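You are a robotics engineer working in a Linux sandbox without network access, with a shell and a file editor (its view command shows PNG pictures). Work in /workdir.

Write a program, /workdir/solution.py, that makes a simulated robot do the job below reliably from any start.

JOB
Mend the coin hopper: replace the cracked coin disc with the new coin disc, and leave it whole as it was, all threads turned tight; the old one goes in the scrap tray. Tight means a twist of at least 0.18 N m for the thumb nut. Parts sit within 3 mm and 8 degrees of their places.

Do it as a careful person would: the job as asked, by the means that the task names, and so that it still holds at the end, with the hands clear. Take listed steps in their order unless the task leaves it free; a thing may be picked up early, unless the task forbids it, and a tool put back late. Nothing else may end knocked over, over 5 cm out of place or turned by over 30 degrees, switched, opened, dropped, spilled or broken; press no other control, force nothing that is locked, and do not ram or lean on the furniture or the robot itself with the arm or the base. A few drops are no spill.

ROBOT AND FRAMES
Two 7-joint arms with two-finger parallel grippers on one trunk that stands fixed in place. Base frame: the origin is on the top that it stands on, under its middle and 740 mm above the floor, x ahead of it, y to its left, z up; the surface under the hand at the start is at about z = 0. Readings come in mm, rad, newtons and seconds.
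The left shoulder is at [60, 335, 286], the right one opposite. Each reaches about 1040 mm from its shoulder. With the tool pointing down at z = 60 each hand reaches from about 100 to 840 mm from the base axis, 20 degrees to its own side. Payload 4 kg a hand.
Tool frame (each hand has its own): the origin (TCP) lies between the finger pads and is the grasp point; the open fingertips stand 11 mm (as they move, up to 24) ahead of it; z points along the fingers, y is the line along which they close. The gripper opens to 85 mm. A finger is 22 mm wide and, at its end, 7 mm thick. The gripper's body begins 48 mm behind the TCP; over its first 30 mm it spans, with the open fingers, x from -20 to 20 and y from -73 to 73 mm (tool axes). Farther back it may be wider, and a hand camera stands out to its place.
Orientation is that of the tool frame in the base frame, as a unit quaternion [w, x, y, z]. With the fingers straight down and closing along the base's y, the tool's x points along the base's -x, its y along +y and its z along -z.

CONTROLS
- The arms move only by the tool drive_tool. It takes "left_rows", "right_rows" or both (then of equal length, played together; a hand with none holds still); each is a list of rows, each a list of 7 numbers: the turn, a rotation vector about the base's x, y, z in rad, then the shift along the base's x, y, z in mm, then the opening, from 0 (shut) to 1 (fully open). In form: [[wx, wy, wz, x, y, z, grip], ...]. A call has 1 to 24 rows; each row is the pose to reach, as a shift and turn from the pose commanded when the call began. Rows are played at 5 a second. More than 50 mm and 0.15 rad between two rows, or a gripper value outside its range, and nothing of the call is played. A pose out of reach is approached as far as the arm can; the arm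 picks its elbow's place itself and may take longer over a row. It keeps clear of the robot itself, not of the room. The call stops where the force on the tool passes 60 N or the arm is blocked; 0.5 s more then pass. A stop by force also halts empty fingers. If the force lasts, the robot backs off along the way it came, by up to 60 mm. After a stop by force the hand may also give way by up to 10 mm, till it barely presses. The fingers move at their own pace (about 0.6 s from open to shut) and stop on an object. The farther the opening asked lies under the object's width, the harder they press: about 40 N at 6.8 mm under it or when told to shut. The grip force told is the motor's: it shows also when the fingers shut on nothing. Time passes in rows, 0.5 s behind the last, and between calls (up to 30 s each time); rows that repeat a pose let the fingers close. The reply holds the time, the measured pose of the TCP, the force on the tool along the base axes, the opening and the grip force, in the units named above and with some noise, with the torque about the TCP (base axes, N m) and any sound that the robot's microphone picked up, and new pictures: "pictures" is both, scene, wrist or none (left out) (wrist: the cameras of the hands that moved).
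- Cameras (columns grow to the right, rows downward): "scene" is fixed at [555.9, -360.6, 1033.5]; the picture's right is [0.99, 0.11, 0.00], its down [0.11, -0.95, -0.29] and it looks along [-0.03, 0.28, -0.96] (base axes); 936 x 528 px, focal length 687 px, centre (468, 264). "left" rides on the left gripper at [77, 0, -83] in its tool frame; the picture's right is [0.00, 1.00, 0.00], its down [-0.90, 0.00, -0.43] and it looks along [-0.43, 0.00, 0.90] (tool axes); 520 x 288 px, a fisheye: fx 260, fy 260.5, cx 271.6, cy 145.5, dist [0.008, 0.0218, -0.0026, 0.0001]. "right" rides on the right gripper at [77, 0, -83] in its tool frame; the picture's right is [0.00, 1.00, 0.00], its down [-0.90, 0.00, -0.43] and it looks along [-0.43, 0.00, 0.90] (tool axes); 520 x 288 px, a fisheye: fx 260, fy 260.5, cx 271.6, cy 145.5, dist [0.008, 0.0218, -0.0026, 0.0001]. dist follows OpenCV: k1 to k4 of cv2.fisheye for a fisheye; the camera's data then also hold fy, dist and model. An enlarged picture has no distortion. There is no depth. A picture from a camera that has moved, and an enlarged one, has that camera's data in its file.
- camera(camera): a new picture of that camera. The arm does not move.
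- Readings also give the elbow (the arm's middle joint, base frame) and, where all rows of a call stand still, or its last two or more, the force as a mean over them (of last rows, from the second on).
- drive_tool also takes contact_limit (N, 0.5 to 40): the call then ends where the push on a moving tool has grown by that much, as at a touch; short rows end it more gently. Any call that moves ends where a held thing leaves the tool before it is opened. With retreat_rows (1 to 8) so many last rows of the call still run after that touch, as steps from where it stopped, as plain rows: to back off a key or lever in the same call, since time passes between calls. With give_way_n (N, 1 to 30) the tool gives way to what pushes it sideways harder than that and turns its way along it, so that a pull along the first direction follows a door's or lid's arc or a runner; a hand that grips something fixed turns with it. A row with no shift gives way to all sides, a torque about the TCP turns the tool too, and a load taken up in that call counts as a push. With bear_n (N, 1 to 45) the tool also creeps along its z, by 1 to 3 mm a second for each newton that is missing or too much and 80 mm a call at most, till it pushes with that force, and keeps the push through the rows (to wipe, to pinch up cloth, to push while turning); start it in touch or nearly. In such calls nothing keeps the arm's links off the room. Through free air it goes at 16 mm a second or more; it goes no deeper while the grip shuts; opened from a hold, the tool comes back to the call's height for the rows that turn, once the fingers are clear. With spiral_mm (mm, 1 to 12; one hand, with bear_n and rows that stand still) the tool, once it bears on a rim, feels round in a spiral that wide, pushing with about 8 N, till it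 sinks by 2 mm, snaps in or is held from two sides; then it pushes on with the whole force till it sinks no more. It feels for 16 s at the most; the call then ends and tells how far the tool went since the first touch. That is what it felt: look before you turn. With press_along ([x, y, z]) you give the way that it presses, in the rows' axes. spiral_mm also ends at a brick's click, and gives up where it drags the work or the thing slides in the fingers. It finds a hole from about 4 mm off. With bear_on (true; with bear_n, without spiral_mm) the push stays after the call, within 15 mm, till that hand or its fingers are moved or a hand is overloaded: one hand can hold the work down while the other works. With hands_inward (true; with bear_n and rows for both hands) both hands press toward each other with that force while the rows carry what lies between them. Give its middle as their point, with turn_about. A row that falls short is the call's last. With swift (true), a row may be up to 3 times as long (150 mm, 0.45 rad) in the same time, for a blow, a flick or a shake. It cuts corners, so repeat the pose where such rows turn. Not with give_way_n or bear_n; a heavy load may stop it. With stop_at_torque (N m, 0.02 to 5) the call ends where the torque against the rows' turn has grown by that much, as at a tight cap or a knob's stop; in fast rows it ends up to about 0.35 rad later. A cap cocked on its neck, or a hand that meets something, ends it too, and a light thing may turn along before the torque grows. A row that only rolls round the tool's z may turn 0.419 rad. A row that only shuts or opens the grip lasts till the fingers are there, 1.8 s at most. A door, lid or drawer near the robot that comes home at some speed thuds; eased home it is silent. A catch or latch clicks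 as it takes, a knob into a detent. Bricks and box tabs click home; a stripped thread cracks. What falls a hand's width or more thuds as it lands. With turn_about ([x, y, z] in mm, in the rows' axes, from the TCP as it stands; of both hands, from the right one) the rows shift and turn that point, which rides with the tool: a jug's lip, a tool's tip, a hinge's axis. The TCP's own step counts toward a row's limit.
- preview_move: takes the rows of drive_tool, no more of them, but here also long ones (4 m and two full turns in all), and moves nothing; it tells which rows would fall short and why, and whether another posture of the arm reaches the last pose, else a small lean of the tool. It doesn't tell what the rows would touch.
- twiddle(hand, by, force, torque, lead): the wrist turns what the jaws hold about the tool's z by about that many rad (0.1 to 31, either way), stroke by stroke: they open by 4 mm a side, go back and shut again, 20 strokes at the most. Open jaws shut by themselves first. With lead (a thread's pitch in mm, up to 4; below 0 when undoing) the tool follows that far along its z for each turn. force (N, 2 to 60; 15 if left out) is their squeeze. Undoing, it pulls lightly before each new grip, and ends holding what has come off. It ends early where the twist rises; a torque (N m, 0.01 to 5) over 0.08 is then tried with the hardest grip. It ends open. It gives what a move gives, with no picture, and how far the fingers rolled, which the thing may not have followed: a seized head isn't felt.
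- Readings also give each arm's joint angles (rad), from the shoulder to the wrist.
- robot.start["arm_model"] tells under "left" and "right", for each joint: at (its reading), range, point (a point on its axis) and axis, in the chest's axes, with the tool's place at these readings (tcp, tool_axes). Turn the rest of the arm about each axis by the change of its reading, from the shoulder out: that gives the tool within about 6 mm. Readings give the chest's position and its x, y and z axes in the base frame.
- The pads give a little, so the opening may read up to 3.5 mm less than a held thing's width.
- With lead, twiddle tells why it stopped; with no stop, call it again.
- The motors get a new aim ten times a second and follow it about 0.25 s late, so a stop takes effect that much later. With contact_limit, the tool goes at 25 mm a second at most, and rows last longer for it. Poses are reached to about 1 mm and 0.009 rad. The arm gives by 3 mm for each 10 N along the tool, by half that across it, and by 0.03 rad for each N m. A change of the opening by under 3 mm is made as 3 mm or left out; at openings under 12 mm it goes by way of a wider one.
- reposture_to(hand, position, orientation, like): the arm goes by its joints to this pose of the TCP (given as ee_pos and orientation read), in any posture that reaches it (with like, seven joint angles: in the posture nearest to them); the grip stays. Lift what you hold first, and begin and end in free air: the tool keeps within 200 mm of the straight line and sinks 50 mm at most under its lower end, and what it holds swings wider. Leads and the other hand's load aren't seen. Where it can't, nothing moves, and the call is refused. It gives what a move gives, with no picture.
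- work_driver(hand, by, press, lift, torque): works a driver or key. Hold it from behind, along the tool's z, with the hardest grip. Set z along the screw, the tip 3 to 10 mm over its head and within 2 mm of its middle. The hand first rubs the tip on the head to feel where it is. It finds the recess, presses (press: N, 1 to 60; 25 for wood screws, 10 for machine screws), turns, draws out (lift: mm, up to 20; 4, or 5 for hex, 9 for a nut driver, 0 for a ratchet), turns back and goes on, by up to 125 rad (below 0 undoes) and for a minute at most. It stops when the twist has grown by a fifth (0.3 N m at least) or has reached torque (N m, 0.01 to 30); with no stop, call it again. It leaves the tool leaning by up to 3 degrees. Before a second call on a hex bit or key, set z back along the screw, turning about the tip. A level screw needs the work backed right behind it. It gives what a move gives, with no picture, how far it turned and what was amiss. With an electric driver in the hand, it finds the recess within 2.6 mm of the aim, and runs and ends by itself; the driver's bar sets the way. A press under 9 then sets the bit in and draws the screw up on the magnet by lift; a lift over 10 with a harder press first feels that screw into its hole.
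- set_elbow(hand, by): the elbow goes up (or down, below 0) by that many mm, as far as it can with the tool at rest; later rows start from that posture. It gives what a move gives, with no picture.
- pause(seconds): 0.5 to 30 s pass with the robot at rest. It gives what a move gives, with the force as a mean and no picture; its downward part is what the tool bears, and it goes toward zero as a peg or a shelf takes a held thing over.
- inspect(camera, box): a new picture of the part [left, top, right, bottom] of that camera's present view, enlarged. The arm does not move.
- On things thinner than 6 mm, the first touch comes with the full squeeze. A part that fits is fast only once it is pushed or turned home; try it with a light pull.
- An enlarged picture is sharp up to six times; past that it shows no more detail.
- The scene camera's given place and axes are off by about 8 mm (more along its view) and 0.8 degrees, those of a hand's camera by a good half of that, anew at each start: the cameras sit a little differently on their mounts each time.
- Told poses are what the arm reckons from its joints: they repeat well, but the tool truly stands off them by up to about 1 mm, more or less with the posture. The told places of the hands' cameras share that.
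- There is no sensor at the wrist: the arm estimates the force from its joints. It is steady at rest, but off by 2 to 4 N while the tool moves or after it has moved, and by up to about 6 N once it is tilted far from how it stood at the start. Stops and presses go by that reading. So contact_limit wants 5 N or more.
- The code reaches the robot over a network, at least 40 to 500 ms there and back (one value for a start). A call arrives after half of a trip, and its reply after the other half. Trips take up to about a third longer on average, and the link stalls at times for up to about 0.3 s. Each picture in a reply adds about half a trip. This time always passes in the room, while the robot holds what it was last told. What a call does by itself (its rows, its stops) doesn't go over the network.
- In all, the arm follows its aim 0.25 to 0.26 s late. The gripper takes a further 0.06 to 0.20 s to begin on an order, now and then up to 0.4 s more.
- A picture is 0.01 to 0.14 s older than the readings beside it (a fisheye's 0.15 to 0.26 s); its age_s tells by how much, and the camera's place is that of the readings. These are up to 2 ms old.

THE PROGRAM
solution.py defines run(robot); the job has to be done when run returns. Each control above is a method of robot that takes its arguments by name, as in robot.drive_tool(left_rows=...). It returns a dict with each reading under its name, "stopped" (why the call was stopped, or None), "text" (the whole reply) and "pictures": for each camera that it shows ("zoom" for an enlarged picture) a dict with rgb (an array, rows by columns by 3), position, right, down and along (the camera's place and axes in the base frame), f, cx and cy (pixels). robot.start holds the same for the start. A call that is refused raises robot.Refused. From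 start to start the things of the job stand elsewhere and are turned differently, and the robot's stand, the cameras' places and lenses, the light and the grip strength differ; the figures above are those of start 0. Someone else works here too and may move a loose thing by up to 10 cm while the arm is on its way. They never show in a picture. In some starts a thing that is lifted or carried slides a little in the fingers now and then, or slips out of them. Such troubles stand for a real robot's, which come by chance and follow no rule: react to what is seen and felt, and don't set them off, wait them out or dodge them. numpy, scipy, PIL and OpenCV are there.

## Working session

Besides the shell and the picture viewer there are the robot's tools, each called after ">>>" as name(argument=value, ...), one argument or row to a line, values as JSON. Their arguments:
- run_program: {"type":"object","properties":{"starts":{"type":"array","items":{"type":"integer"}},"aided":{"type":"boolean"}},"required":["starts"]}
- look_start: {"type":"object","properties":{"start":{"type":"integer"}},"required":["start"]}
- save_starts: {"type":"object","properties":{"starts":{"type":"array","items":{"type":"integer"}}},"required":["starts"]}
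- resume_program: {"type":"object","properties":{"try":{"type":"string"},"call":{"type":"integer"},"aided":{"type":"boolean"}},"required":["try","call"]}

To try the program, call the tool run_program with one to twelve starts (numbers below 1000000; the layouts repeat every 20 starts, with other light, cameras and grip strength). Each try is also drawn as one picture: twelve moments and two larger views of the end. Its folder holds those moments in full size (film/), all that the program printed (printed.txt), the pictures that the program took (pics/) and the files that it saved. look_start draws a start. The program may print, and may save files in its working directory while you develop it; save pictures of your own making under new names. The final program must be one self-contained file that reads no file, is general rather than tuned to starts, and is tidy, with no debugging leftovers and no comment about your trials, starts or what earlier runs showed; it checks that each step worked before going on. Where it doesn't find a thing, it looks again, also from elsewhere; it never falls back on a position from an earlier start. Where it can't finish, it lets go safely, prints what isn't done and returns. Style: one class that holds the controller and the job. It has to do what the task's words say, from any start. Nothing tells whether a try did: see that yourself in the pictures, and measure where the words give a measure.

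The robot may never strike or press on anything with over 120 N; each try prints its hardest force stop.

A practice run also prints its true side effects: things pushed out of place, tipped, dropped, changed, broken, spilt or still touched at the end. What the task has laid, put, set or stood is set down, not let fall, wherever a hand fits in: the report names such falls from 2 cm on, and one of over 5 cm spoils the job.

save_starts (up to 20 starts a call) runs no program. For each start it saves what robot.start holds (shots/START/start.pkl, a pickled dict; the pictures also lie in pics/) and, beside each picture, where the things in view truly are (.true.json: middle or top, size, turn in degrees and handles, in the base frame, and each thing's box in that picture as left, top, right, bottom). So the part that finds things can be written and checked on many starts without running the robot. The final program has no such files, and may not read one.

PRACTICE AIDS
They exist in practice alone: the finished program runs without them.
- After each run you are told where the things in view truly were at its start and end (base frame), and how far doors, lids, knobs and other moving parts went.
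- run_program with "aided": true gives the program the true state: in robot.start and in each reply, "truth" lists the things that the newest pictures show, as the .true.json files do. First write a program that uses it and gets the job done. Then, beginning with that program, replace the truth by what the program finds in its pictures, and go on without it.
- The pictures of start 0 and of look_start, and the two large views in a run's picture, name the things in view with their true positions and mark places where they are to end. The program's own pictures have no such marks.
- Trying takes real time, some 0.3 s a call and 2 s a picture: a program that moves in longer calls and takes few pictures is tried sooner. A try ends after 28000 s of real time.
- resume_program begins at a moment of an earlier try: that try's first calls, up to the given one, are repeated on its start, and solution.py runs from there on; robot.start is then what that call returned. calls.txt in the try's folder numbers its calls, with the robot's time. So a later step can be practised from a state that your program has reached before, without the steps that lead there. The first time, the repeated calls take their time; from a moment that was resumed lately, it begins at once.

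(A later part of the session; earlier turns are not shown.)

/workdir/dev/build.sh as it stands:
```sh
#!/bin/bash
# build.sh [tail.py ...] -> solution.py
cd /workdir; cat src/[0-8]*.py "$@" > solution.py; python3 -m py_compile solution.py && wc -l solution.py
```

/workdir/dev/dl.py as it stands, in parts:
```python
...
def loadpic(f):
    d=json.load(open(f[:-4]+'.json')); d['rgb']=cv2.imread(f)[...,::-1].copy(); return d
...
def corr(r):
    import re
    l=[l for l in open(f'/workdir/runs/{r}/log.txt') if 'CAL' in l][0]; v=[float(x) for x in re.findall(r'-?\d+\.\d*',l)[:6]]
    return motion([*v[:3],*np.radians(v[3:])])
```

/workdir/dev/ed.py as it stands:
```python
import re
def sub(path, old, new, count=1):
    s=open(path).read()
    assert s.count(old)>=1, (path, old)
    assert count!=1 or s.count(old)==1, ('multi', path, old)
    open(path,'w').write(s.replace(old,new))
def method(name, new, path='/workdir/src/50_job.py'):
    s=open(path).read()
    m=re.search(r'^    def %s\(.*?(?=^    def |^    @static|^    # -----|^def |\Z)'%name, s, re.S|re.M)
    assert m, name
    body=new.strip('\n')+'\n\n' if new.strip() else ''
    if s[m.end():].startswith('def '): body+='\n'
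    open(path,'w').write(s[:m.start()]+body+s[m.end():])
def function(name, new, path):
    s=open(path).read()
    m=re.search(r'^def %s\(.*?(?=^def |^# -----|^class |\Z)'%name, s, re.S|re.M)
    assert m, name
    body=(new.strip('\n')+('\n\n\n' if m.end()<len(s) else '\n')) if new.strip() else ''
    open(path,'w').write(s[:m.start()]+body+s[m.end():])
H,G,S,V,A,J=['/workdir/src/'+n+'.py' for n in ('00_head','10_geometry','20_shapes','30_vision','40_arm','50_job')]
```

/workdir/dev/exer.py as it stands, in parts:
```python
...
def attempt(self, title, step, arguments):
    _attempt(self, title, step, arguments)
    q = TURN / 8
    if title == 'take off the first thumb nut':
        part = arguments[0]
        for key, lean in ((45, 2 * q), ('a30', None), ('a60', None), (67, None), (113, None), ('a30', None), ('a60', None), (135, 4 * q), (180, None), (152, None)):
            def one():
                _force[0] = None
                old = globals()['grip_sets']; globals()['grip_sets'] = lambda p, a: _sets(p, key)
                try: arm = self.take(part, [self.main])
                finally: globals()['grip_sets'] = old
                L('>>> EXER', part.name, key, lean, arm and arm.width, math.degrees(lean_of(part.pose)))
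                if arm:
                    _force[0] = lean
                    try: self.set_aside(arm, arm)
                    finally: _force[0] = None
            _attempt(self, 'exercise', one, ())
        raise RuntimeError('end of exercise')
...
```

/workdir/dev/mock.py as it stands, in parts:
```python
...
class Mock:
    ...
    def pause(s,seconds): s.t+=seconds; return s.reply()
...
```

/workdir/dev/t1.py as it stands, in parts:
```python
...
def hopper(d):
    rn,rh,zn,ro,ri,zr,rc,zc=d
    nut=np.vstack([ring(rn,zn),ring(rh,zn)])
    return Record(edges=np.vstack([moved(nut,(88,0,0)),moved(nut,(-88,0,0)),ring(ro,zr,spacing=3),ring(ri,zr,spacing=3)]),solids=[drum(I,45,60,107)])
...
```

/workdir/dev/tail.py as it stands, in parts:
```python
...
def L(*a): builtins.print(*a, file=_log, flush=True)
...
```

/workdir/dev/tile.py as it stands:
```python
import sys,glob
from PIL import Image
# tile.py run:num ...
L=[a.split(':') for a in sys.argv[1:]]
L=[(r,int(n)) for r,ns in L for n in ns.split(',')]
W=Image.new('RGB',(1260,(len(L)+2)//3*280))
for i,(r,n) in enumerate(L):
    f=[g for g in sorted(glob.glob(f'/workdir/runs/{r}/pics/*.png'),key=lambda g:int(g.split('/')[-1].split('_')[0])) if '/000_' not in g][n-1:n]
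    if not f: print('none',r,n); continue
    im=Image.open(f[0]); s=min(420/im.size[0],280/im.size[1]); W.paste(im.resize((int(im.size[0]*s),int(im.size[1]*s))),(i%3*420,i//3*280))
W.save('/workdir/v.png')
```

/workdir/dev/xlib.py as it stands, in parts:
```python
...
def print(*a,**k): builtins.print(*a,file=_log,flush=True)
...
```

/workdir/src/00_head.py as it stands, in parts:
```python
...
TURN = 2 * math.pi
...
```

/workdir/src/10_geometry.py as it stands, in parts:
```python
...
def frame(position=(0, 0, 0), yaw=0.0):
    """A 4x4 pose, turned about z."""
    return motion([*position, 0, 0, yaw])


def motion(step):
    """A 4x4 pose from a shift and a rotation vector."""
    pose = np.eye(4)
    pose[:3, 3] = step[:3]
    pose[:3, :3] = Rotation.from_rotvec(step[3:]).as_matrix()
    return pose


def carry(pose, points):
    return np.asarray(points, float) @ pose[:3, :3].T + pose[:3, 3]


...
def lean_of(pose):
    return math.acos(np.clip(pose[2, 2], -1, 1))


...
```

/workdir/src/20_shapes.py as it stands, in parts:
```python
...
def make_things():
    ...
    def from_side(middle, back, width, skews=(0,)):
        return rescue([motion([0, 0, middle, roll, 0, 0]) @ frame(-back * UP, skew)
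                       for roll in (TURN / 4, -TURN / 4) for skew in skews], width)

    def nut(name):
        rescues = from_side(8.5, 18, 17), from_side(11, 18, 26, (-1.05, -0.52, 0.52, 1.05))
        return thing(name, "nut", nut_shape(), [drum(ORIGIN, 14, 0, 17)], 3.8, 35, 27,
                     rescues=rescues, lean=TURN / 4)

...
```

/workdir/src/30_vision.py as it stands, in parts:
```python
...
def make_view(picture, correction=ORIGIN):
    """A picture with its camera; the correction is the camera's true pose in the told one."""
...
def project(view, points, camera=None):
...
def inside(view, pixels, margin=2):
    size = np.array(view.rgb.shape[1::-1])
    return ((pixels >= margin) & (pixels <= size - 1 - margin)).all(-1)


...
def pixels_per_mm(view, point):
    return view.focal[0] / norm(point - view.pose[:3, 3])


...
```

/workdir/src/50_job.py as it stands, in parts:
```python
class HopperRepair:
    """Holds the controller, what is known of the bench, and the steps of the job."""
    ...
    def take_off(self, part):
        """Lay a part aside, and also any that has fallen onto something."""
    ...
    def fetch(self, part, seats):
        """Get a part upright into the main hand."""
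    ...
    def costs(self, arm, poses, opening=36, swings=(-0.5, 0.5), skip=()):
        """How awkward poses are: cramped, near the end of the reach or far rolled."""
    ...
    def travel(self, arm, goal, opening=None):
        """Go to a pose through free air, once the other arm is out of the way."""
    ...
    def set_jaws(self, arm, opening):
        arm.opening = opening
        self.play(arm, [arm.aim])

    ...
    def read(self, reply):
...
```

>>> run_program(
  starts=[322,324,329],
  aided=true,
)

```text
start 322: the program ran to its end; ended at 485 s after 168 calls; force stops 0; side effects: none; picture: runs/054_start322/film.png
truly, at the start (base frame, mm): coin disc middle [562.0, -153.0, 10.0], turned 57.0 degrees; stirrer middle [400.0, -20.0, 72.0], turned 0.0 degrees; hopper bowl middle [400.0, -20.0, 81.0], turned 0.0 degrees; spindle cap middle [400.0, -20.0, 89.0], turned 0.0 degrees; thumb nut middle [312.0, -20.0, 67.0], turned 0.0 degrees; thumb nut middle [488.0, -20.0, 67.0], turned 0.0 degrees; cracked coin disc middle [400.0, -20.0, 56.0], turned 0.0 degrees; scrap top [779.0, 41.0, 4.0], turned 25.0 degrees; coin hopper leaflet middle [418.0, 174.0, 133.0], turned -4.0 degrees
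truly, at the end (base frame, mm): coin disc middle [562.0, -153.0, 10.0], turned 57.0 degrees; stirrer middle [400.0, -20.0, 72.0], turned 0.0 degrees; hopper bowl middle [400.0, -20.0, 81.0], turned 0.0 degrees; spindle cap middle [400.0, -20.0, 89.0], turned 0.0 degrees; thumb nut middle [312.0, -20.0, 67.0], turned 0.0 degrees; thumb nut middle [671.0, -95.0, 13.0], turned -177.0 degrees; cracked coin disc middle [400.0, -20.0, 56.0], turned 0.0 degrees; scrap top [779.0, 41.0, 4.0], turned 25.0 degrees; coin hopper leaflet middle [418.0, 174.0, 133.0], turned -4.0 degrees
Trouble: the fingers aren't on the first thumb nut as they should be.
Trouble: the fingers aren't on the first thumb nut as they should be.
Trouble: the fingers aren't on the first thumb nut as they should be.
Trouble: the fingers aren't on the first thumb nut as they should be.
Trouble: the fingers aren't on the first thumb nut as they should be.
Trouble: the fingers aren't on the first thumb nut as they should be.
Trouble: the fingers aren't on the first thumb nut as they should be.
Stopped: too many tries to exercise. Not done: take off the first thumb nut; take off the second thumb nut; take off the bowl; take off the spindle cap; take off the stirrer; lay the cracked disc in the scrap tray; fit the new coin disc; fit the stirrer; fit the spindle cap; fit the bowl; fit the first thumb nut; fit the second thumb nut; clear the hands
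t 485 calls 168 pics 30 cpu 114 main right

start 324: the program ran to its end; ended at 418 s after 168 calls; force stops 0; side effects: none; picture: runs/054_start324/film.png
truly, at the start (base frame, mm): coin disc middle [492.0, -174.0, 10.0], turned 172.0 degrees; stirrer middle [400.0, -20.0, 72.0], turned 0.0 degrees; hopper bowl middle [400.0, -20.0, 81.0], turned 0.0 degrees; spindle cap middle [400.0, -20.0, 89.0], turned 0.0 degrees; thumb nut middle [312.0, -20.0, 67.0], turned 0.0 degrees; thumb nut middle [488.0, -20.0, 67.0], turned 0.0 degrees; cracked coin disc middle [400.0, -20.0, 56.0], turned 0.0 degrees; scrap top [675.0, 91.0, 4.0], turned 0.0 degrees; coin hopper leaflet middle [289.0, 172.0, 133.0], turned -1.0 degrees; scrap tray middle [675.0, 91.0, 18.0], turned 0.0 degrees
truly, at the end (base frame, mm): coin disc middle [492.0, -174.0, 10.0], turned 172.0 degrees; stirrer middle [400.0, -20.0, 72.0], turned 0.0 degrees; hopper bowl middle [400.0, -20.0, 81.0], turned 0.0 degrees; spindle cap middle [400.0, -20.0, 89.0], turned 0.0 degrees; thumb nut middle [312.0, -20.0, 67.0], turned 0.0 degrees; thumb nut middle [579.0, -86.0, 13.0], turned 103.0 degrees; cracked coin disc middle [400.0, -20.0, 56.0], turned 0.0 degrees; scrap top [675.0, 91.0, 4.0], turned 0.0 degrees; coin hopper leaflet middle [289.0, 172.0, 133.0], turned -1.0 degrees; scrap tray middle [675.0, 91.0, 18.0], turned 0.0 degrees
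Trouble: the fingers aren't on the first thumb nut as they should be.
Trouble: the fingers aren't on the first thumb nut as they should be.
Trouble: the fingers aren't on the first thumb nut as they should be.
Trouble: the fingers aren't on the first thumb nut as they should be.
Trouble: the fingers aren't on the first thumb nut as they should be.
Trouble: the fingers aren't on the first thumb nut as they should be.
Trouble: the fingers aren't on the first thumb nut as they should be.
Stopped: too many tries to exercise. Not done: take off the first thumb nut; take off the second thumb nut; take off the bowl; take off the spindle cap; take off the stirrer; lay the cracked disc in the scrap tray; fit the new coin disc; fit the stirrer; fit the spindle cap; fit the bowl; fit the first thumb nut; fit the second thumb nut; clear the hands
t 418 calls 168 pics 30 cpu 114 main right

start 329: the program ran to its end; ended at 447 s after 197 calls; force stops 0; side effects: none; picture: runs/054_start329/film.png
truly, at the start (base frame, mm): coin disc middle [125.0, 88.0, 10.0], turned -28.0 degrees; stirrer middle [280.0, 200.0, 72.0], turned -90.0 degrees; hopper bowl middle [280.0, 200.0, 81.0], turned -90.0 degrees; spindle cap middle [280.0, 200.0, 89.0], turned -90.0 degrees; thumb nut middle [280.0, 288.0, 67.0], turned -90.0 degrees; thumb nut middle [280.0, 112.0, 67.0], turned -90.0 degrees; cracked coin disc middle [280.0, 200.0, 56.0], turned -90.0 degrees; scrap top [295.0, -188.0, 4.0], turned -112.0 degrees; coin hopper leaflet middle [488.0, 287.0, 133.0], turned -92.0 degrees; scrap tray middle [295.0, -188.0, 18.0], turned -112.0 degrees
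truly, at the end (base frame, mm): coin disc middle [125.0, 88.0, 10.0], turned -28.0 degrees; stirrer middle [280.0, 200.0, 72.0], turned -90.0 degrees; hopper bowl middle [280.0, 200.0, 81.0], turned -90.0 degrees; spindle cap middle [280.0, 200.0, 89.0], turned -90.0 degrees; thumb nut middle [280.0, 288.0, 67.0], turned -90.0 degrees; thumb nut middle [544.0, -109.0, 13.0], turned 16.0 degrees; cracked coin disc middle [280.0, 200.0, 56.0], turned -90.0 degrees; coin hopper leaflet middle [488.0, 287.0, 133.0], turned -92.0 degrees
Trouble: the fingers aren't on the first thumb nut as they should be.
Trouble: the fingers aren't on the first thumb nut as they should be.
Trouble: the fingers aren't on the first thumb nut as they should be.
Trouble: the fingers aren't on the first thumb nut as they should be.
Trouble: the fingers aren't on the first thumb nut as they should be.
Trouble: the fingers aren't on the first thumb nut as they should be.
Trouble: the fingers aren't on the first thumb nut as they should be.
Stopped: too many tries to exercise. Not done: take off the first thumb nut; take off the second thumb nut; take off the bowl; take off the spindle cap; take off the stirrer; lay the cracked disc in the scrap tray; fit the new coin disc; fit the stirrer; fit the spindle cap; fit the bowl; fit the first thumb nut; fit the second thumb nut; clear the hands
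t 447 calls 197 pics 37 cpu 117 main right
```

```bash
cd /workdir && for s in 322 324 329; do echo == $s; grep "EXER\|take/set_jaws\|HOLD\|Trouble" runs/054_start$s/log.txt | sed 's/.*take.set_jaws.*\( w .*\)/   \1/; s/first thumb //; s/Trouble.*/T/' | cut -c1-120 | tr '\n' ';' | sed 's/>>> EXER/\nEXER/g; s/  */ /g'; echo; done
```

```text
== 322
 HOLD nut share 0.99/0.60 [-0.7 0.2 28.4] lean 0.5 err [-0.4 -0.1 -0.5] yaw 0.0 tilt 0; w 26.9 g 36.7 ;
EXER nut 45 1.5707963267948966 26.9 0.0; HOLD nut share 0.92/0.60 [-10.2 0.2 28.5] lean 89.8 err [ 0.4 -0.7 0.2] yaw 0.0 tilt 90; w 17.2 g 36.3 ;>>> T; w 17.2 g 36.5 ;>>> T; w 17.2 g 36.9 ;>>> T; w 16.8 g 36.9 ;>>> T; w 17.2 g 36.0 ;>>> T; w 17.2 g 36.4 ;>>> T; w 17.2 g 36.6 ;>>> T;
== 324
 HOLD nut share 0.98/0.59 [-1.2 0.3 28.7] lean 0.3 err [-0.5 -0.3 -0.6] yaw 0.0 tilt 0; w 26.4 g 35.4 ;
EXER nut 45 1.5707963267948966 26.4 0.0; HOLD nut share 0.86/0.58 [-11.2 0.3 28.3] lean 89.7 err [-1.3 0.4 -0.3] yaw -0.0 tilt 89; w 17.1 g 35.6 ;>>> T; w 17.1 g 36.1 ;>>> T; w 17.1 g 35.8 ;>>> T; w 17.1 g 36.0 ;>>> T; w 17.1 g 36.0 ;>>> T; w 17.1 g 36.2 ;>>> T; w 17.1 g 35.1 ;>>> T;
== 329
 HOLD nut share 1.00/0.62 [ 0.1 -0.1 28.4] lean 0.1 err [-0.2 0.4 -0.7] yaw 0.0 tilt 0; w 26.7 g 33.7 ;
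EXER nut 45 1.5707963267948966 26.7 8.537736462515939e-07; HOLD nut share 0.98/0.99 [10.9 0. 29.2] lean 89.9 err [ 0.5 0.5 -0.5] yaw -0.0 tilt 90; w 17.3 g 34.4 ;>>> T; w 17.3 g 33.8 ;>>> T; w 17.3 g 34.1 ;>>> T; w 17.3 g 33.7 ;>>> T; w 16.7 g 33.8 ;>>> T; w 17.3 g 34.2 ;>>> T; w 17.3 g 33.2 ;>>> T;
```

```bash
cd /workdir && python3 - <<'E'
exec(open('/workdir/dev/ed.py').read())
sub('dev/exer.py',"((45, 2 * q), ('a30', None), ('a60', None), (67, None), (113, None), ('a30', None), ('a60', None), (135, 4 * q), (180, None), (152, None)):\n","((45, 2 * q), ('a60', None), (67, None), (113, None), ('a60', None), (135, 4 * q), (180, None), (152, None)):\n            once = []\n")
sub('dev/exer.py',"                _force[0] = None\n                old","                _force[0] = None\n                if once: return\n                once.append(1)\n                old")
E
cat > dev/flange.py <<'E'

# ======================= FLANGE DROPS (experiments only) =======================
_attempt = HopperRepair.attempt
def attempt(self, title, step, arguments):
    _attempt(self, title, step, arguments)
    if 'take off' in title and 'nut' in title:
        part = arguments[0]; arm = self.main; Hp = self.things.hopper.pose
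        rng = np.random.default_rng(int(abs(self.robot.start['left_ee_pos'][0] * 10)) + len(title) + SEED)
        sx = np.sign(carry(inv(Hp), part.seat[:3, 3])[0])
        for k in range(3):
            once = []
            def one():
                if not once:
                    self.fetch(part, [])
                    once.append(1)
                    places = []
                    for _ in range(40):
                        a = rng.uniform(-.5, .5); r = rng.uniform(64, 76); lean = rng.uniform(0.1, .75); w = rng.uniform(0, TURN)
                        places.append(Hp @ frame((sx * r * math.cos(a), r * math.sin(a), rng.uniform(80, 100)), w) @ motion([0, 0, 0, 0, lean, 0]) @ frame(yaw=rng.uniform(0, TURN)))
                    poses = np.array(places) @ inv(arm.hold); c = self.costs(arm, poses)
                    self.travel(arm, poses[np.argmax(c < 40)])
                    arm.held, part.pose, part.lost = None, arm.pose @ arm.hold, True
                    self.set_jaws(arm, 36); self.robot.pause(seconds=2); self.set_jaws(arm, 0)
                    self.robot.camera(camera=arm.name)
                    L('   DROP', part.name, 'from', carry(inv(Hp), part.pose[:3, 3]).round(), 'to', [(carry(inv(Hp), t['centre']).round(), t['tilt']) for t in self.robot.truth if t['name'] == 'thumb nut' and 'centre' in t])
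                    raise InterruptedError('dropped')
                self.take_off(part)
            _attempt(self, 'exercise', one, ())
            L('>>> AFTER', carry(inv(Hp), part.pose[:3, 3]).round(), round(math.degrees(lean_of(part.pose))))
        if 'second' in title: raise RuntimeError('end of exercise')
HopperRepair.attempt = attempt
SEED = 0
E
bash dev/build.sh dev/tail.py dev/exer.py
```

```text
2012 solution.py
```

>>> run_program(
  starts=[322,329],
  aided=true,
)

```text
start 322: the program ran to its end; ended at 343 s after 132 calls; force stops 0; side effects: none; picture: runs/055_start322/film.png
truly, at the start (base frame, mm): coin disc middle [562.0, -153.0, 10.0], turned 57.0 degrees; stirrer middle [400.0, -20.0, 72.0], turned 0.0 degrees; hopper bowl middle [400.0, -20.0, 81.0], turned 0.0 degrees; spindle cap middle [400.0, -20.0, 89.0], turned 0.0 degrees; thumb nut middle [312.0, -20.0, 67.0], turned 0.0 degrees; thumb nut middle [488.0, -20.0, 67.0], turned 0.0 degrees; cracked coin disc middle [400.0, -20.0, 56.0], turned 0.0 degrees; scrap top [779.0, 41.0, 4.0], turned 25.0 degrees; coin hopper leaflet middle [418.0, 174.0, 133.0], turned -4.0 degrees
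truly, at the end (base frame, mm): coin disc middle [562.0, -153.0, 10.0], turned 57.0 degrees; stirrer middle [400.0, -20.0, 72.0], turned 0.0 degrees; hopper bowl middle [400.0, -20.0, 81.0], turned 0.0 degrees; spindle cap middle [400.0, -20.0, 89.0], turned 0.0 degrees; thumb nut middle [312.0, -20.0, 67.0], turned 0.0 degrees; thumb nut middle [659.0, -229.0, 13.0], turned 30.0 degrees; cracked coin disc middle [400.0, -20.0, 56.0], turned 0.0 degrees; scrap top [779.0, 41.0, 4.0], turned 25.0 degrees; coin hopper leaflet middle [418.0, 174.0, 133.0], turned -4.0 degrees
Trouble: the fingers aren't on the first thumb nut as they should be.
Trouble: the fingers aren't on the first thumb nut as they should be.
Stopped: end of exercise. Not done: take off the first thumb nut; take off the second thumb nut; take off the bowl; take off the spindle cap; take off the stirrer; lay the cracked disc in the scrap tray; fit the new coin disc; fit the stirrer; fit the spindle cap; fit the bowl; fit the first thumb nut; fit the second thumb nut; clear the hands
t 343 calls 132 pics 25 cpu 66 main right

start 329: the program ran to its end; ended at 317 s after 160 calls; force stops 0; side effects: none; picture: runs/055_start329/film.png
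truly, at the start (base frame, mm): coin disc middle [125.0, 88.0, 10.0], turned -28.0 degrees; stirrer middle [280.0, 200.0, 72.0], turned -90.0 degrees; hopper bowl middle [280.0, 200.0, 81.0], turned -90.0 degrees; spindle cap middle [280.0, 200.0, 89.0], turned -90.0 degrees; thumb nut middle [280.0, 288.0, 67.0], turned -90.0 degrees; thumb nut middle [280.0, 112.0, 67.0], turned -90.0 degrees; cracked coin disc middle [280.0, 200.0, 56.0], turned -90.0 degrees; scrap top [295.0, -188.0, 4.0], turned -112.0 degrees; coin hopper leaflet middle [488.0, 287.0, 133.0], turned -92.0 degrees; scrap tray middle [295.0, -188.0, 18.0], turned -112.0 degrees
truly, at the end (base frame, mm): coin disc middle [125.0, 88.0, 10.0], turned -28.0 degrees; stirrer middle [280.0, 200.0, 72.0], turned -90.0 degrees; hopper bowl middle [280.0, 200.0, 81.0], turned -90.0 degrees; spindle cap middle [280.0, 200.0, 89.0], turned -90.0 degrees; thumb nut middle [280.0, 288.0, 67.0], turned -90.0 degrees; thumb nut middle [338.0, -18.0, 13.0], turned 71.0 degrees; cracked coin disc middle [280.0, 200.0, 56.0], turned -90.0 degrees; coin hopper leaflet middle [488.0, 287.0, 133.0], turned -92.0 degrees
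Trouble: the fingers aren't on the first thumb nut as they should be.
Trouble: the fingers aren't on the first thumb nut as they should be.
Stopped: end of exercise. Not done: take off the first thumb nut; take off the second thumb nut; take off the bowl; take off the spindle cap; take off the stirrer; lay the cracked disc in the scrap tray; fit the new coin disc; fit the stirrer; fit the spindle cap; fit the bowl; fit the first thumb nut; fit the second thumb nut; clear the hands
t 317 calls 160 pics 33 cpu 71 main right
```

```bash
cd /workdir && for s in 322 329; do echo == $s; grep "EXER\|take/set_jaws\|HOLD\|Trouble" runs/055_start$s/log.txt | sed 's/.*take.set_jaws.*\( w .*\)/   \1/; s/first thumb //; s/Trouble.*/T/' | cut -c1-120 | tr '\n' ';' | sed 's/>>> EXER/\nEXER/g; s/  */ /g'; echo; done; grep "SIGHT first" runs/055_start322/log.txt | cut -c25-140
```

```text
== 322
 HOLD nut share 0.99/0.61 [-0.9 -0.1 28.6] lean 0.4 err [ 0. -1. -0.3] yaw -0.0 tilt 0; w 26.9 g 36.9 ;
EXER nut 45 1.5707963267948966 26.9 0.0; HOLD nut share 0.96/0.61 [-11.2 -0.1 28.6] lean 89.5 err [ 0.8 -0.7 0.2] yaw 0.0 tilt 90; w 29.2 g 37.1 ;>>> T; w 28.1 g 36.5 ;
EXER nut 67 None 28.1 90.08724835757727; HOLD nut share 0.90/1.04 [11.3 -0.1 21.1] lean 90.3 err [-0.1 0.5 -0.4] yaw 0.0 tilt 90; w 28.1 g 37.1 ;
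EXER nut 113 None 28.1 90.73597848695812; HOLD nut share 0.81/0.89 [ 4.4 -0.1 13.5] lean 90.1 err [-0.3 0.1 0.8] yaw 0.0 tilt 89; w 29.2 g 36.4 ;>>> T;
EXER nut 135 3.141592653589793 None 90.12894023644674;
EXER nut 180 None None 90.12894023644674;
EXER nut 152 None None 90.12894023644674;
== 329
 HOLD nut share 0.96/0.60 [ 0.3 -0.2 28.7] lean 0.2 err [-0.5 -0.5 -0.6] yaw -0.0 tilt 0; w 26.7 g 33.9 ;
EXER nut 45 1.5707963267948966 26.7 0.0; HOLD nut share 0.82/0.60 [-10.9 -0.1 28.7] lean 90.1 err [-0.1 -0.4 -0.6] yaw 0.0 tilt 90; w 30.0 g 34.0 ;>>> T; w 28.1 g 33.8 ;
EXER nut 67 None 28.1 89.83946836153929; HOLD nut share 0.83/0.62 [-11.9 -0.1 21. ] lean 89.3 err [ 0.9 -0.6 -0.2] yaw -0.0 tilt 90; w 28.1 g 33.5 ;
EXER nut 113 None 28.1 90.10585069219057; HOLD nut share 0.98/0.99 [-4. -0.3 14. ] lean 90.2 err [-0.9 -0. 0.7] yaw 0.0 tilt 90; w 30.0 g 33.8 ;>>> T;
EXER nut 135 3.141592653589793 None 90.38982245755015;
EXER nut 180 None None 90.38982245755015;
EXER nut 152 None None 90.38982245755015;
 share 0.99/0.62 cpu 0.3 [487.6 -20.   57. ] -0.1 lean 0.2 err [-0.4 -0.1 -1.5] yaw 0.0 tilt 0
 share 1.00/0.62 cpu 0.2 [616.7 -44.2   0. ] 96.3 lean 0.0 err [-0.3 -0.2 -0.5] yaw -0.0 tilt 0
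 share 0.97/0.62 cpu 0.2 [616.2 -43.9   0. ] 96.3 lean 0.0 err [-0.8  0.1 -0.5] yaw -0.0 tilt 0
 share 0.98/0.62 cpu 5.8 [ 667.6 -114.4   13.2] 124.2 lean 90.2 err [ 0.9 -0.3  0.2] yaw -0.0 tilt 90
 share 0.83/1.17 cpu 6.4 [ 667.3 -113.6   13.8] 124.3 lean 90.2 err [0.5 0.5 0.8] yaw 0.0 tilt 90
 share 0.87/1.22 cpu 6.8 [ 667.4 -113.3   13.6] 124.1 lean 90.1 err [0.6 0.8 0.6] yaw -0.0 tilt 90
 share 0.87/1.24 cpu 5.6 [664.9 -92.7  13.3] 133.6 lean 90.2 err [0.1 0.5 0.3] yaw -0.0 tilt 90
 share 0.78/0.89 cpu 6.4 [664.  -92.3  13.1] 133.8 lean 90.7 err [-0.8  0.9 -0.1] yaw -0.0 tilt 90
 share 0.86/0.89 cpu 5.8 [ 663.4 -236.    12.9] 120.8 lean 90.7 err [ 0.   0.3 -0.2] yaw -0.0 tilt 90
 share 0.86/1.17 cpu 6.6 [ 663.8 -236.5   13.3] 121.1 lean 90.1 err [ 0.4 -0.2  0.3] yaw 0.0 tilt 90
```

```bash
cd /workdir && python3 - <<'E'
exec(open('/workdir/dev/ed.py').read())
sub(S,"from_side(11, 18, 26, (-1.05, -0.52, 0.52, 1.05))","from_side(11, 18, 29, (-1.15, -0.55, 0.55, 1.15))")
E
bash dev/build.sh dev/tail.py dev/flange.py
```

```text
2009 solution.py
```

>>> run_program(
  starts=[322,323,329,333],
  aided=true,
)

```text
start 322: the program ran to its end; ended at 329 s after 135 calls; force stops 0; side effects: none; picture: runs/056_start322/film.png
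truly, at the start (base frame, mm): coin disc middle [562.0, -153.0, 10.0], turned 57.0 degrees; stirrer middle [400.0, -20.0, 72.0], turned 0.0 degrees; hopper bowl middle [400.0, -20.0, 81.0], turned 0.0 degrees; spindle cap middle [400.0, -20.0, 89.0], turned 0.0 degrees; thumb nut middle [312.0, -20.0, 67.0], turned 0.0 degrees; thumb nut middle [488.0, -20.0, 67.0], turned 0.0 degrees; cracked coin disc middle [400.0, -20.0, 56.0], turned 0.0 degrees; scrap top [779.0, 41.0, 4.0], turned 25.0 degrees; coin hopper leaflet middle [418.0, 174.0, 133.0], turned -4.0 degrees
truly, at the end (base frame, mm): 
Trouble: the first thumb nut slipped out of the fingers.
Trouble: dropped.
Trouble: dropped.
Stopped: the first thumb nut is out of reach. Not done: take off the first thumb nut; take off the second thumb nut; take off the bowl; take off the spindle cap; take off the stirrer; lay the cracked disc in the scrap tray; fit the new coin disc; fit the stirrer; fit the spindle cap; fit the bowl; fit the first thumb nut; fit the second thumb nut; clear the hands
t 329 calls 135 pics 36 cpu 61 main right

start 323: the program ran to its end; ended at 446 s after 225 calls; force stops 0; side effects: none; picture: runs/056_start323/film.png
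truly, at the start (base frame, mm): coin disc middle [430.0, -99.0, 10.0], turned -29.0 degrees; stirrer middle [600.0, 20.0, 72.0], turned 180.0 degrees; hopper bowl middle [600.0, 20.0, 81.0], turned 180.0 degrees; spindle cap middle [600.0, 20.0, 89.0], turned 180.0 degrees; thumb nut middle [688.0, 20.0, 67.0], turned 180.0 degrees; thumb nut middle [512.0, 20.0, 67.0], turned 180.0 degrees; cracked coin disc middle [600.0, 20.0, 56.0], turned 180.0 degrees; scrap top [255.0, 64.0, 4.0], turned 168.0 degrees; scrap tray middle [255.0, 64.0, 18.0], turned 168.0 degrees; coin hopper leaflet middle [711.0, -293.0, 133.0], turned 175.0 degrees
truly, at the end (base frame, mm): coin disc middle [430.0, -99.0, 10.0], turned -29.0 degrees; stirrer middle [600.0, 20.0, 72.0], turned 180.0 degrees; hopper bowl middle [600.0, 20.0, 81.0], turned 180.0 degrees; spindle cap middle [600.0, 20.0, 89.0], turned 180.0 degrees; thumb nut middle [688.0, 20.0, 67.0], turned 180.0 degrees; thumb nut middle [610.0, 90.0, 9.0], turned -68.0 degrees; cracked coin disc middle [600.0, 20.0, 56.0], turned 180.0 degrees; scrap top [255.0, 64.0, 4.0], turned 168.0 degrees; coin hopper leaflet middle [711.0, -293.0, 133.0], turned 175.0 degrees; scrap tray middle [255.0, 64.0, 18.0], turned 168.0 degrees
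Trouble: dropped.
Trouble: the first thumb nut can't be found.
Trouble: the first thumb nut can't be found.
Stopped: the first thumb nut can't be found. Not done: take off the first thumb nut; take off the second thumb nut; take off the bowl; take off the spindle cap; take off the stirrer; lay the cracked disc in the scrap tray; fit the new coin disc; fit the stirrer; fit the spindle cap; fit the bowl; fit the first thumb nut; fit the second thumb nut; clear the hands
t 446 calls 225 pics 94 cpu 131 main left

start 329: the program ran to its end; ended at 722 s after 397 calls; force stops 0; side effects: none; picture: runs/056_start329/film.png
truly, at the start (base frame, mm): coin disc middle [125.0, 88.0, 10.0], turned -28.0 degrees; stirrer middle [280.0, 200.0, 72.0], turned -90.0 degrees; hopper bowl middle [280.0, 200.0, 81.0], turned -90.0 degrees; spindle cap middle [280.0, 200.0, 89.0], turned -90.0 degrees; thumb nut middle [280.0, 288.0, 67.0], turned -90.0 degrees; thumb nut middle [280.0, 112.0, 67.0], turned -90.0 degrees; cracked coin disc middle [280.0, 200.0, 56.0], turned -90.0 degrees; scrap top [295.0, -188.0, 4.0], turned -112.0 degrees; coin hopper leaflet middle [488.0, 287.0, 133.0], turned -92.0 degrees; scrap tray middle [295.0, -188.0, 18.0], turned -112.0 degrees
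truly, at the end (base frame, mm): coin disc middle [125.0, 88.0, 10.0], turned -28.0 degrees; stirrer middle [280.0, 200.0, 72.0], turned -90.0 degrees; hopper bowl middle [280.0, 199.0, 81.0], turned -90.0 degrees; spindle cap middle [280.0, 200.0, 89.0], turned -90.0 degrees; thumb nut middle [253.0, 373.0, 9.0], turned 17.0 degrees; thumb nut middle [208.0, 9.0, 9.0], turned 125.0 degrees; cracked coin disc middle [280.0, 200.0, 56.0], turned -90.0 degrees; coin hopper leaflet middle [490.0, 287.0, 133.0], turned -92.0 degrees
Trouble: dropped.
Trouble: dropped.
Trouble: dropped.
Trouble: dropped.
Trouble: the fingers met something on their way down.
Trouble: dropped.
Trouble: dropped.
Stopped: end of exercise. Not done: take off the second thumb nut; take off the bowl; take off the spindle cap; take off the stirrer; lay the cracked disc in the scrap tray; fit the new coin disc; fit the stirrer; fit the spindle cap; fit the bowl; fit the first thumb nut; fit the second thumb nut; clear the hands
t 722 calls 397 pics 80 cpu 125 main right

start 333: the program ran to its end; ended at 255 s after 144 calls; force stops 0; side effects: none; picture: runs/056_start333/film.png
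truly, at the start (base frame, mm): coin disc middle [211.0, -268.0, 10.0], turned 58.0 degrees; stirrer middle [180.0, 0.0, 72.0], turned -90.0 degrees; hopper bowl middle [180.0, 0.0, 81.0], turned -90.0 degrees; spindle cap middle [180.0, 0.0, 89.0], turned -90.0 degrees; thumb nut middle [180.0, 88.0, 67.0], turned -90.0 degrees; thumb nut middle [180.0, -88.0, 67.0], turned -90.0 degrees; cracked coin disc middle [180.0, 0.0, 56.0], turned -90.0 degrees; scrap top [19.0, -157.0, 4.0], turned 71.0 degrees; coin hopper leaflet middle [468.0, 68.0, 133.0], turned -82.0 degrees
truly, at the end (base frame, mm): coin disc middle [211.0, -268.0, 10.0], turned 58.0 degrees; stirrer middle [180.0, 0.0, 72.0], turned -90.0 degrees; hopper bowl middle [180.0, 0.0, 81.0], turned -90.0 degrees; spindle cap middle [180.0, 0.0, 89.0], turned -90.0 degrees; thumb nut middle [180.0, 88.0, 67.0], turned -90.0 degrees; thumb nut middle [190.0, -54.0, 72.0], turned -176.0 degrees; cracked coin disc middle [180.0, 0.0, 56.0], turned -90.0 degrees; scrap top [19.0, -157.0, 4.0], turned 71.0 degrees; scrap tray middle [19.0, -157.0, 18.0], turned 71.0 degrees; coin hopper leaflet middle [468.0, 68.0, 133.0], turned -82.0 degrees
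Trouble: dropped.
Stopped: the first thumb nut is out of reach. Not done: take off the first thumb nut; take off the second thumb nut; take off the bowl; take off the spindle cap; take off the stirrer; lay the cracked disc in the scrap tray; fit the new coin disc; fit the stirrer; fit the spindle cap; fit the bowl; fit the first thumb nut; fit the second thumb nut; clear the hands
t 255 calls 144 pics 20 cpu 28 main left
```

```bash
cd /workdir && for s in 322 323 329 333; do echo == $s; grep "DROP\|>>> [TSA]\|SIGHT .* nut" runs/056_start$s/log.txt | sed 's/\(first\|second\) thumb //; s/cpu [0-9.]* //; s/array//g; s/  */ /g' | awk '/DROP/{d=1} d' | cut -c1-130 | grep -v "share 0.9\|share 1.0" | head -22; done; grep -n " pic " runs/056_start322/log.txt | tail -6 | cut -c1-150;  grep -n " pic " runs/056_start333/log.txt | tail -8 | cut -c1-150
```

```text
== 322
 DROP nut from [ 69. -17. 92.] to [(([-88., -0., 67.]), 0), (([ 64., -16., 67.]), 0)]
>>> Trouble: dropped.
 SIGHT nut share 0.32/0.62 NONE
 SIGHT nut share 0.18/0.62 NONE
>>> AFTER [217. -24. 0.] 0
 DROP nut from [68. 30. 91.] to [(([-88., -0., 67.]), 0), (([69., 32., 99.]), 19)]
>>> Trouble: dropped.
 SIGHT nut share 0.27/0.62 NONE
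 SIGHT nut share 0.11/0.62 NONE
 SIGHT nut share 0.84/0.62 [490. 13.8 40.5] -95.9 lean 1.0 err [ 20.9 1.8 -50. ] yaw -0.0 tilt 19
 SIGHT nut share 0.60/0.95 [491.2 10.9 67.2] -95.9 lean 178.5 err [ 22.4 -1.2 -40.3] yaw -0.0 tilt 19
 SIGHT nut share 0.84/0.62 [490.1 14. 62.2] -95.9 lean 178.5 err [ 21.1 1.8 -45.3] yaw -0.0 tilt 19
>>> AFTER [90. 34. 62.] 179
>>> Stopped: the nut is out of reach. Not done: take off the first thumb nut; take off the second thumb nut; take off the bowl; ta
== 323
 DROP nut from [ 60. -31. 98.] to [(([-88., -1., 67.]), 0), (([-10., -71., 9.]), 180)]
>>> Trouble: dropped.
 SIGHT nut share 0.22/0.62 NONE
 SIGHT nut share 0.20/0.62 NONE
 SIGHT nut share 0.70/0.89 [610.6 90.2 19.9] 170.2 lean 178.3 err [ 0.6 -0.1 2.4] yaw 0.0 tilt 180
 SIGHT nut share 0.68/0.62 [609. 90.8 1.7] 170.2 lean 5.1 err [-0.3 0.8 1.2] yaw 0.0 tilt 180
 SIGHT nut share 0.73/0.89 [610.7 90. 19. ] 170.2 lean 177.9 err [ 0.7 -0.3 1.5] yaw 0.0 tilt 180
 SIGHT nut share 0.75/0.89 [610.7 89.9 18.9] 170.2 lean 177.9 err [ 0.7 -0.4 1.4] yaw 0.0 tilt 180
 SIGHT nut share 0.64/0.89 [609.9 89.4 17. ] 170.2 lean 178.9 err [-0.1 -0.7 -0.5] yaw 0.0 tilt 180
 SIGHT nut share 0.62/0.62 NONE
 SIGHT nut share 0.61/0.89 [609.6 88.7 16.2] 170.2 lean 178.1 err [-0.5 -1.6 -1.3] yaw 0.0 tilt 180
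 SIGHT nut share 0.22/0.62 NONE
 SIGHT nut share 0.15/0.62 NONE
 SIGHT nut share 0.70/0.89 [610.7 90. 19.3] 170.2 lean 178.4 err [ 0.7 -0.3 1.8] yaw 0.0 tilt 180
 SIGHT nut share 0.65/0.62 [609.8 90.3 -0.6] 170.2 lean 2.7 err [ 0.2 0.3 -1.1] yaw 0.0 tilt 180
 SIGHT nut share 0.70/0.89 [610.7 90. 19. ] 170.2 lean 177.9 err [ 0.7 -0.4 1.5] yaw 0.0 tilt 180
 SIGHT nut share 0.74/0.89 [610.6 90.2 20.1] 170.2 lean 177.5 err [ 0.6 -0.1 2.6] yaw 0.0 tilt 180
 SIGHT nut share 0.61/0.89 [609.4 88.9 16.1] 170.2 lean 178.2 err [-0.7 -1.3 -1.4] yaw 0.0 tilt 180
 SIGHT nut share 0.60/0.89 [609.7 89.4 17.1] 170.2 lean 178.9 err [-0.2 -0.8 -0.4] yaw 0.0 tilt 180
 SIGHT nut share 0.42/0.62 NONE
>>> Trouble: the nut can't be found.
 SIGHT nut share 0.17/0.62 NONE
== 329
 DROP nut from [69. 24. 93.] to [(([-88., -0., 67.]), 0), (([68., 23., 67.]), 0)]
>>> Trouble: dropped.
 SIGHT nut share 0.35/0.62 NONE
 SIGHT nut share 0.35/0.62 NONE
 SIGHT nut share 0.78/0.62 [302.7 131.8 57.3] -103.7 lean 0.9 err [-0.3 -0.1 -1.2] yaw -0.0 tilt 0
>>> AFTER [215. 24. 0.] 0
 SIGHT nut share 0.86/0.62 [304.2 -14.7 -0. ] -107.7 lean 0.0 err [ 0.2 0.3 -0.5] yaw -0.0 tilt 0
 DROP nut from [70. 13. 94.] to [(([-88., -0., 67.]), 0), (([77., 92., 9.]), 0)]
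>>> Trouble: dropped.
 SIGHT nut share 0.36/0.62 NONE
 SIGHT nut share 0.28/0.62 NONE
 SIGHT nut share 0.76/1.02 [364.4 114.1 5.7] 139.8 lean 0.3 err [-7.6 -9. 5.2] yaw 0.0 tilt 0
>>> AFTER [77. 91. 0.] 0
 DROP nut from [ 60. -32. 97.] to [(([-88., -0., 67.]), 0), (([ 83., -43., 59.]), 90)]
>>> Trouble: dropped.
 SIGHT nut share 0.36/0.62 NONE
 SIGHT nut share 0.33/0.62 NONE
 SIGHT nut share 0.84/1.21 [243.6 123.4 59.5] 21.2 lean 90.0 err [-0.3 0.6 0.5] yaw 0.0 tilt 90
 SIGHT nut share 0.88/1.23 [496.4 -88.2 13.5] -52.8 lean 89.9 err [-0.2 0.2 0.5] yaw -0.0 tilt 90
>>> AFTER [288. 216. 13.] 90
 DROP nut from [-67. -2. 97.] to [(([-78., -41., 55.]), 0), (([192., -72., 9.]), 0)]
>>> Trouble: dropped.
== 333
 DROP nut from [71. 11. 82.] to [(([-87., 0., 67.]), 0), (([55., 10., 72.]), 79)]
>>> Trouble: dropped.
 SIGHT nut share 0.19/0.62 NONE
 SIGHT nut share 0.12/0.62 NONE
 SIGHT nut share 0.85/1.11 [191.7 -61.4 70.3] 155.1 lean 78.6 err [-0.2 0.7 0. ] yaw -0.0 tilt 79
>>> AFTER [63. 12. 70.] 79
>>> Stopped: the nut is out of reach. Not done: take off the first thumb nut; take off the second thumb nut; take off the bowl; ta
163:128 camera {'camera': 'right'} recover/find/picture pic 31
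164:129 inspect {'camera': 'right', 'box': [198, 64, 278, 143]} spot/sight/zoom pic 32
166:130 camera {'camera': 'scene'} recover/find/picture pic 33
167:131 inspect {'camera': 'scene', 'box': [459, 291, 494, 324]} spot/sight/zoom pic 34
170:133 camera {'camera': 'right'} recover/find/picture pic 35
171:134 inspect {'camera': 'right', 'box': [253, 58, 312, 116]} spot/sight/zoom pic 36
119:106 inspect {'camera': 'left', 'box': [228, 153, 313, 236]} set_down/check_hold/zoom pic 13
125:111 inspect {'camera': 'left', 'box': [230, 111, 311, 190]} measure/sight/zoom pic 14
129:113 inspect {'camera': 'left', 'box': [221, 103, 319, 197]} measure/sight/zoom pic 15
149:132 camera {'camera': 'left'} _run_module_as_main/_run_code/one pic 16
159:140 inspect {'camera': 'left', 'box': [236, 95, 306, 165]} find_on_hopper/sight/zoom pic 17
161:141 inspect {'camera': 'left', 'box': [234, 99, 308, 173]} find_on_hopper/sight/zoom pic 18
163:142 camera {'camera': 'left'} recover/find/picture pic 19
164:143 inspect {'camera': 'left', 'box': [212, 126, 291, 201]} spot/sight/zoom pic 20
```

```bash
cd /workdir && grep -B1 "SIGHT first.*tilt 180" runs/056_start323/log.txt | grep -o "pic [0-9]*" | head -4 | tr '\n' ' '; grep -B6 -A12 "fingers met" runs/056_start329/log.txt | cut -c1-210; python3 dev/tile.py 056_start322:31,32,36 056_start333:19,20 056_start323:$(grep -B1 "SIGHT first.*tilt 180" runs/056_start323/log.txt | grep -o "pic [0-9]*" | head -4 | cut -c5- | paste -sd,)
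```

```text
pic 21 pic 24 pic 27 pic 30 314 inspect {'camera': 'right', 'box': [222, 114, 314, 202]} measure/sight/zoom pic 62
   SIGHT second thumb nut share 1.00/0.62 cpu 6.6 [239.1 279.3  45.4] -160.4 lean 0.0 err [ 0.1  0.3 -1.1] yaw 0.0 tilt 0
315 597s r take/descend/slide 2  [239.3 279.3 101.8] r1.15 l0.00 sw0.32 j1.1,1.0,-0.3 e [0.2 0.  0.6] F [-1.4, -2.6, -0.4] Tz 0.03 w 34.8 g 0.1 
316 599s r descend/lower/slide 8 {'contact_limit': 8} [239.3 279.6  80.2] r1.14 l0.00 sw0.30 j1.2,1.0,-0.3 e [0.2 0.3 7. ] F [-1.1, -1.3, 1.6] Tz -0.09 w 34.8 g 0.0 STOP stopped in row 8 (right hand): the force
317 600s r descend/lower/slide 2 {'contact_limit': 12} [240.2 280.9  78.9] r1.15 l0.01 sw0.30 j1.2,1.0,-0.3 e [1.1 1.6 5.7] F [-0.6, -1.5, 9.1] Tz -0.05 w 35.6 g 1.4 
318 601s r descend/lower/ease 1  [239.6 279.6  80.2] r1.15 l0.00 sw0.29 j1.2,1.0,-0.3 e [0.5 0.3 1.6] F [0.5, -1.6, 3.5] Tz -0.12 w 35.1 g 0.4 
>>> Trouble: the fingers met something on their way down.
319 604s r _run_code/recover/slide 5 {'contact_limit': 40} [238.9 279.3 139.6] r1.15 l0.01 sw0.31 j1.2,0.9,-0.3 e [-0.7 -0.3 -0.6] F [0.3, -2.0, -1.1] Tz -0.18 w 34.8 g 0.0 
320 607s r travel/take_route/follow 12  [257.7 346.2 139.5] r-0.35 l0.01 sw0.13 j1.3,1.2,-0.1 e [-0.9 -0.3 -0.1] F [1.6, 0.3, 0.1] Tz -0.09 w 34.8 g 0.1 
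321 610s r travel/take_route/follow 12  [239.2 278.7 139.9] r-1.87 l0.01 sw-0.13 j1.4,0.9,0.2 e [ 0.1 -0.6  0.3] F [0.0, -1.0, -1.0] Tz -0.21 w 34.8 g 0.2 
322 611s r travel/take_route/follow 3  [239.1 279.1 117.1] r-1.87 l0.00 sw-0.13 j1.4,0.9,0.2 e [-0.  -0.2 -1.1] F [-1.0, -1.0, 0.3] Tz -0.1 w 34.8 g 0.0 
323 inspect {'camera': 'right', 'box': [220, 112, 316, 204]} measure/sight/zoom pic 63
   SIGHT second thumb nut share 1.00/0.62 cpu 6.2 [239.  280.3  45.3] -160.4 lean 0.1 err [-0.   1.2 -1.2] yaw -0.0 tilt 0
324 618s r take/descend/slide 2  [239.3 280.4 101.6] r-1.87 l0.00 sw-0.13 j1.4,1.0,0.2 e [0.4 0.3 0.5] F [-1.0, -1.5, -0.9] Tz -0.06 w 34.8 g 0.2 
325 621s r descend/lower/slide 8 {'contact_limit': 8} [239.1 280.4  72.9] r-1.87 l0.01 sw-0.13 j1.4,1.0,0.2 e [ 0.1  0.2 -0.2] F [-0.6, -1.4, 0.0] Tz 0.06 w 34.8 g 0.1 
326 622s r take_off/take/set_jaws 1  [239.1 280.4  73. ] r-1.87 l0.01 sw-0.13 j1.4,1.0,0.2 e [ 0.1  0.2 -0.1] F [-0.6, -1.1, 0.6] Tz 0.05 w 27.5 g 33.9 
327 623s r take_off/take/slide 3  [239.  280.1 118. ] r-1.87 l0.01 sw-0.13 j1.4,0.9,0.2 e [ 0.  -0.1 -0.1] F [0.0, -2.0, -2.0] Tz -0.11 w 27.5 g 34.3 
328 624s r travel/take_route/follow 2  [238.8 279.9 165.5] r-1.87 l0.01 sw-0.14 j1.4,0.9,0.2 e [-0.2 -0.2  0.5] F [0.0, -2.4, -2.6] Tz -0.04 w 27.5 g 34.1 
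329 627s r travel/take_route/follow 8  [303.2 -16.3 164.8] r-1.20 l0.01 sw-0.04 j1.0,0.4,0.1 e [-0.9 -1.  -0.2] F [-1.4, -1.4, -1.1] Tz -0.1 w 27.5 g 33.6 
```

View /workdir/v.png

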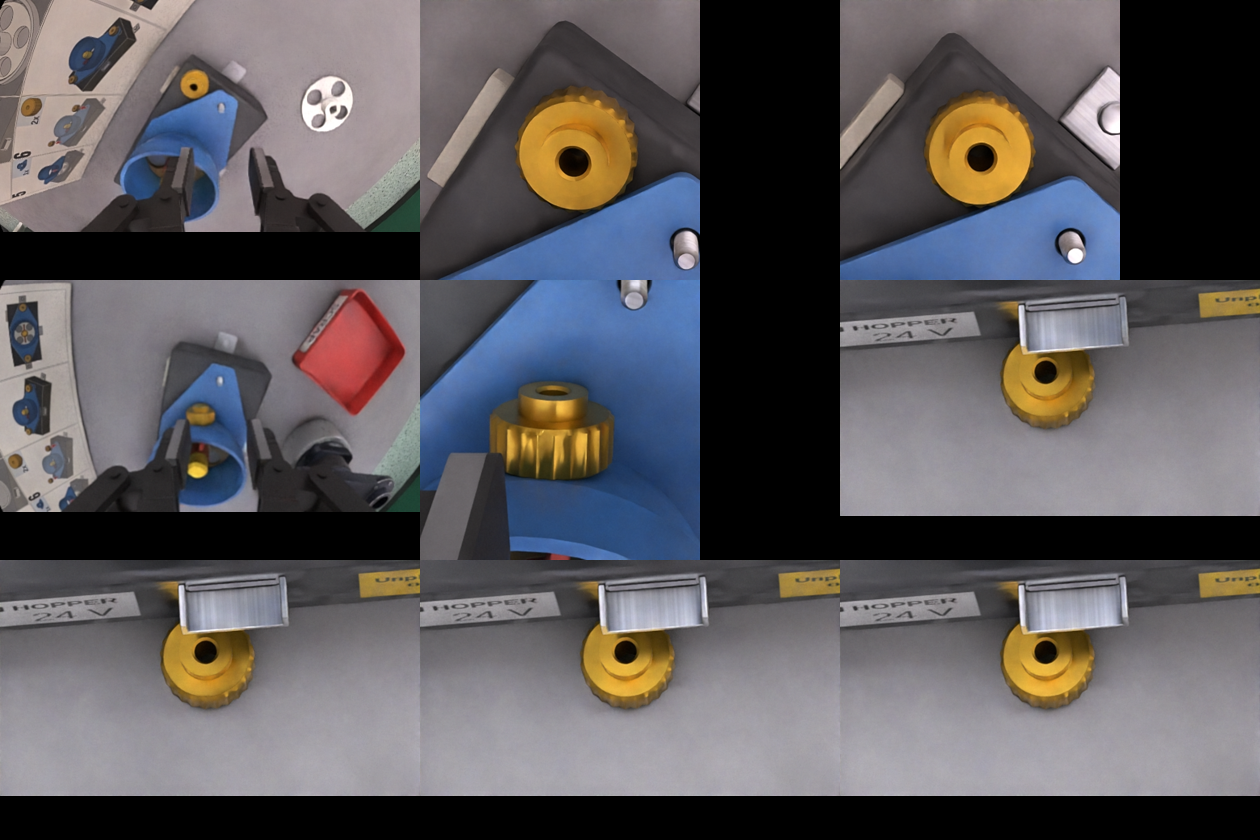

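```bash
cd /workdir && cat > /tmp/hop.py <<'E'
exec(open('/workdir/dev/dl.py').read())
r='056_start323'; C=corr(r); Hp=frame((600,20,0),math.pi)
# list wide pics with camera position in hopper frame
out=[]
for f in sorted(glob.glob(f'/workdir/runs/{r}/pics/*.png')):
    if 'scene' in f or '/000' in f: continue
    v=make_view(loadpic(f),C); c=carry(inv(Hp),v.pose[:3,3]); p=carry(Hp,(0,-65,25))
    if c[2]<600 and inside(v,project(v,p),20) and carry(inv(v.pose),p)[2]>0 and c[1]<-60: out.append((os.path.basename(f)[:-4],c.round().astype(int).tolist(),round(pixels_per_mm(v,p),1)))
seen=set()
for o in out:
    k=(tuple(np.round(np.array(o[1])/10)),round(o[2]))
    if k not in seen: seen.add(k); print(*o,end=' | ')
E
python3 /tmp/hop.py
```

```text
002_left [237, -125, 418] 0.6 | 022_zoom [20, -70, 273] 1.6 | 095_left [78, -102, 212] 1.3 | 120_left [-74, -208, 327] 0.8 | 121_zoom [-74, -208, 327] 5.5 | 129_left [-28, -144, 327] 0.8 | 130_zoom [-28, -144, 327] 6.2 | 139_left [-51, -312, 327] 0.7 | 140_zoom [-51, -312, 327] 4.9 | 
```

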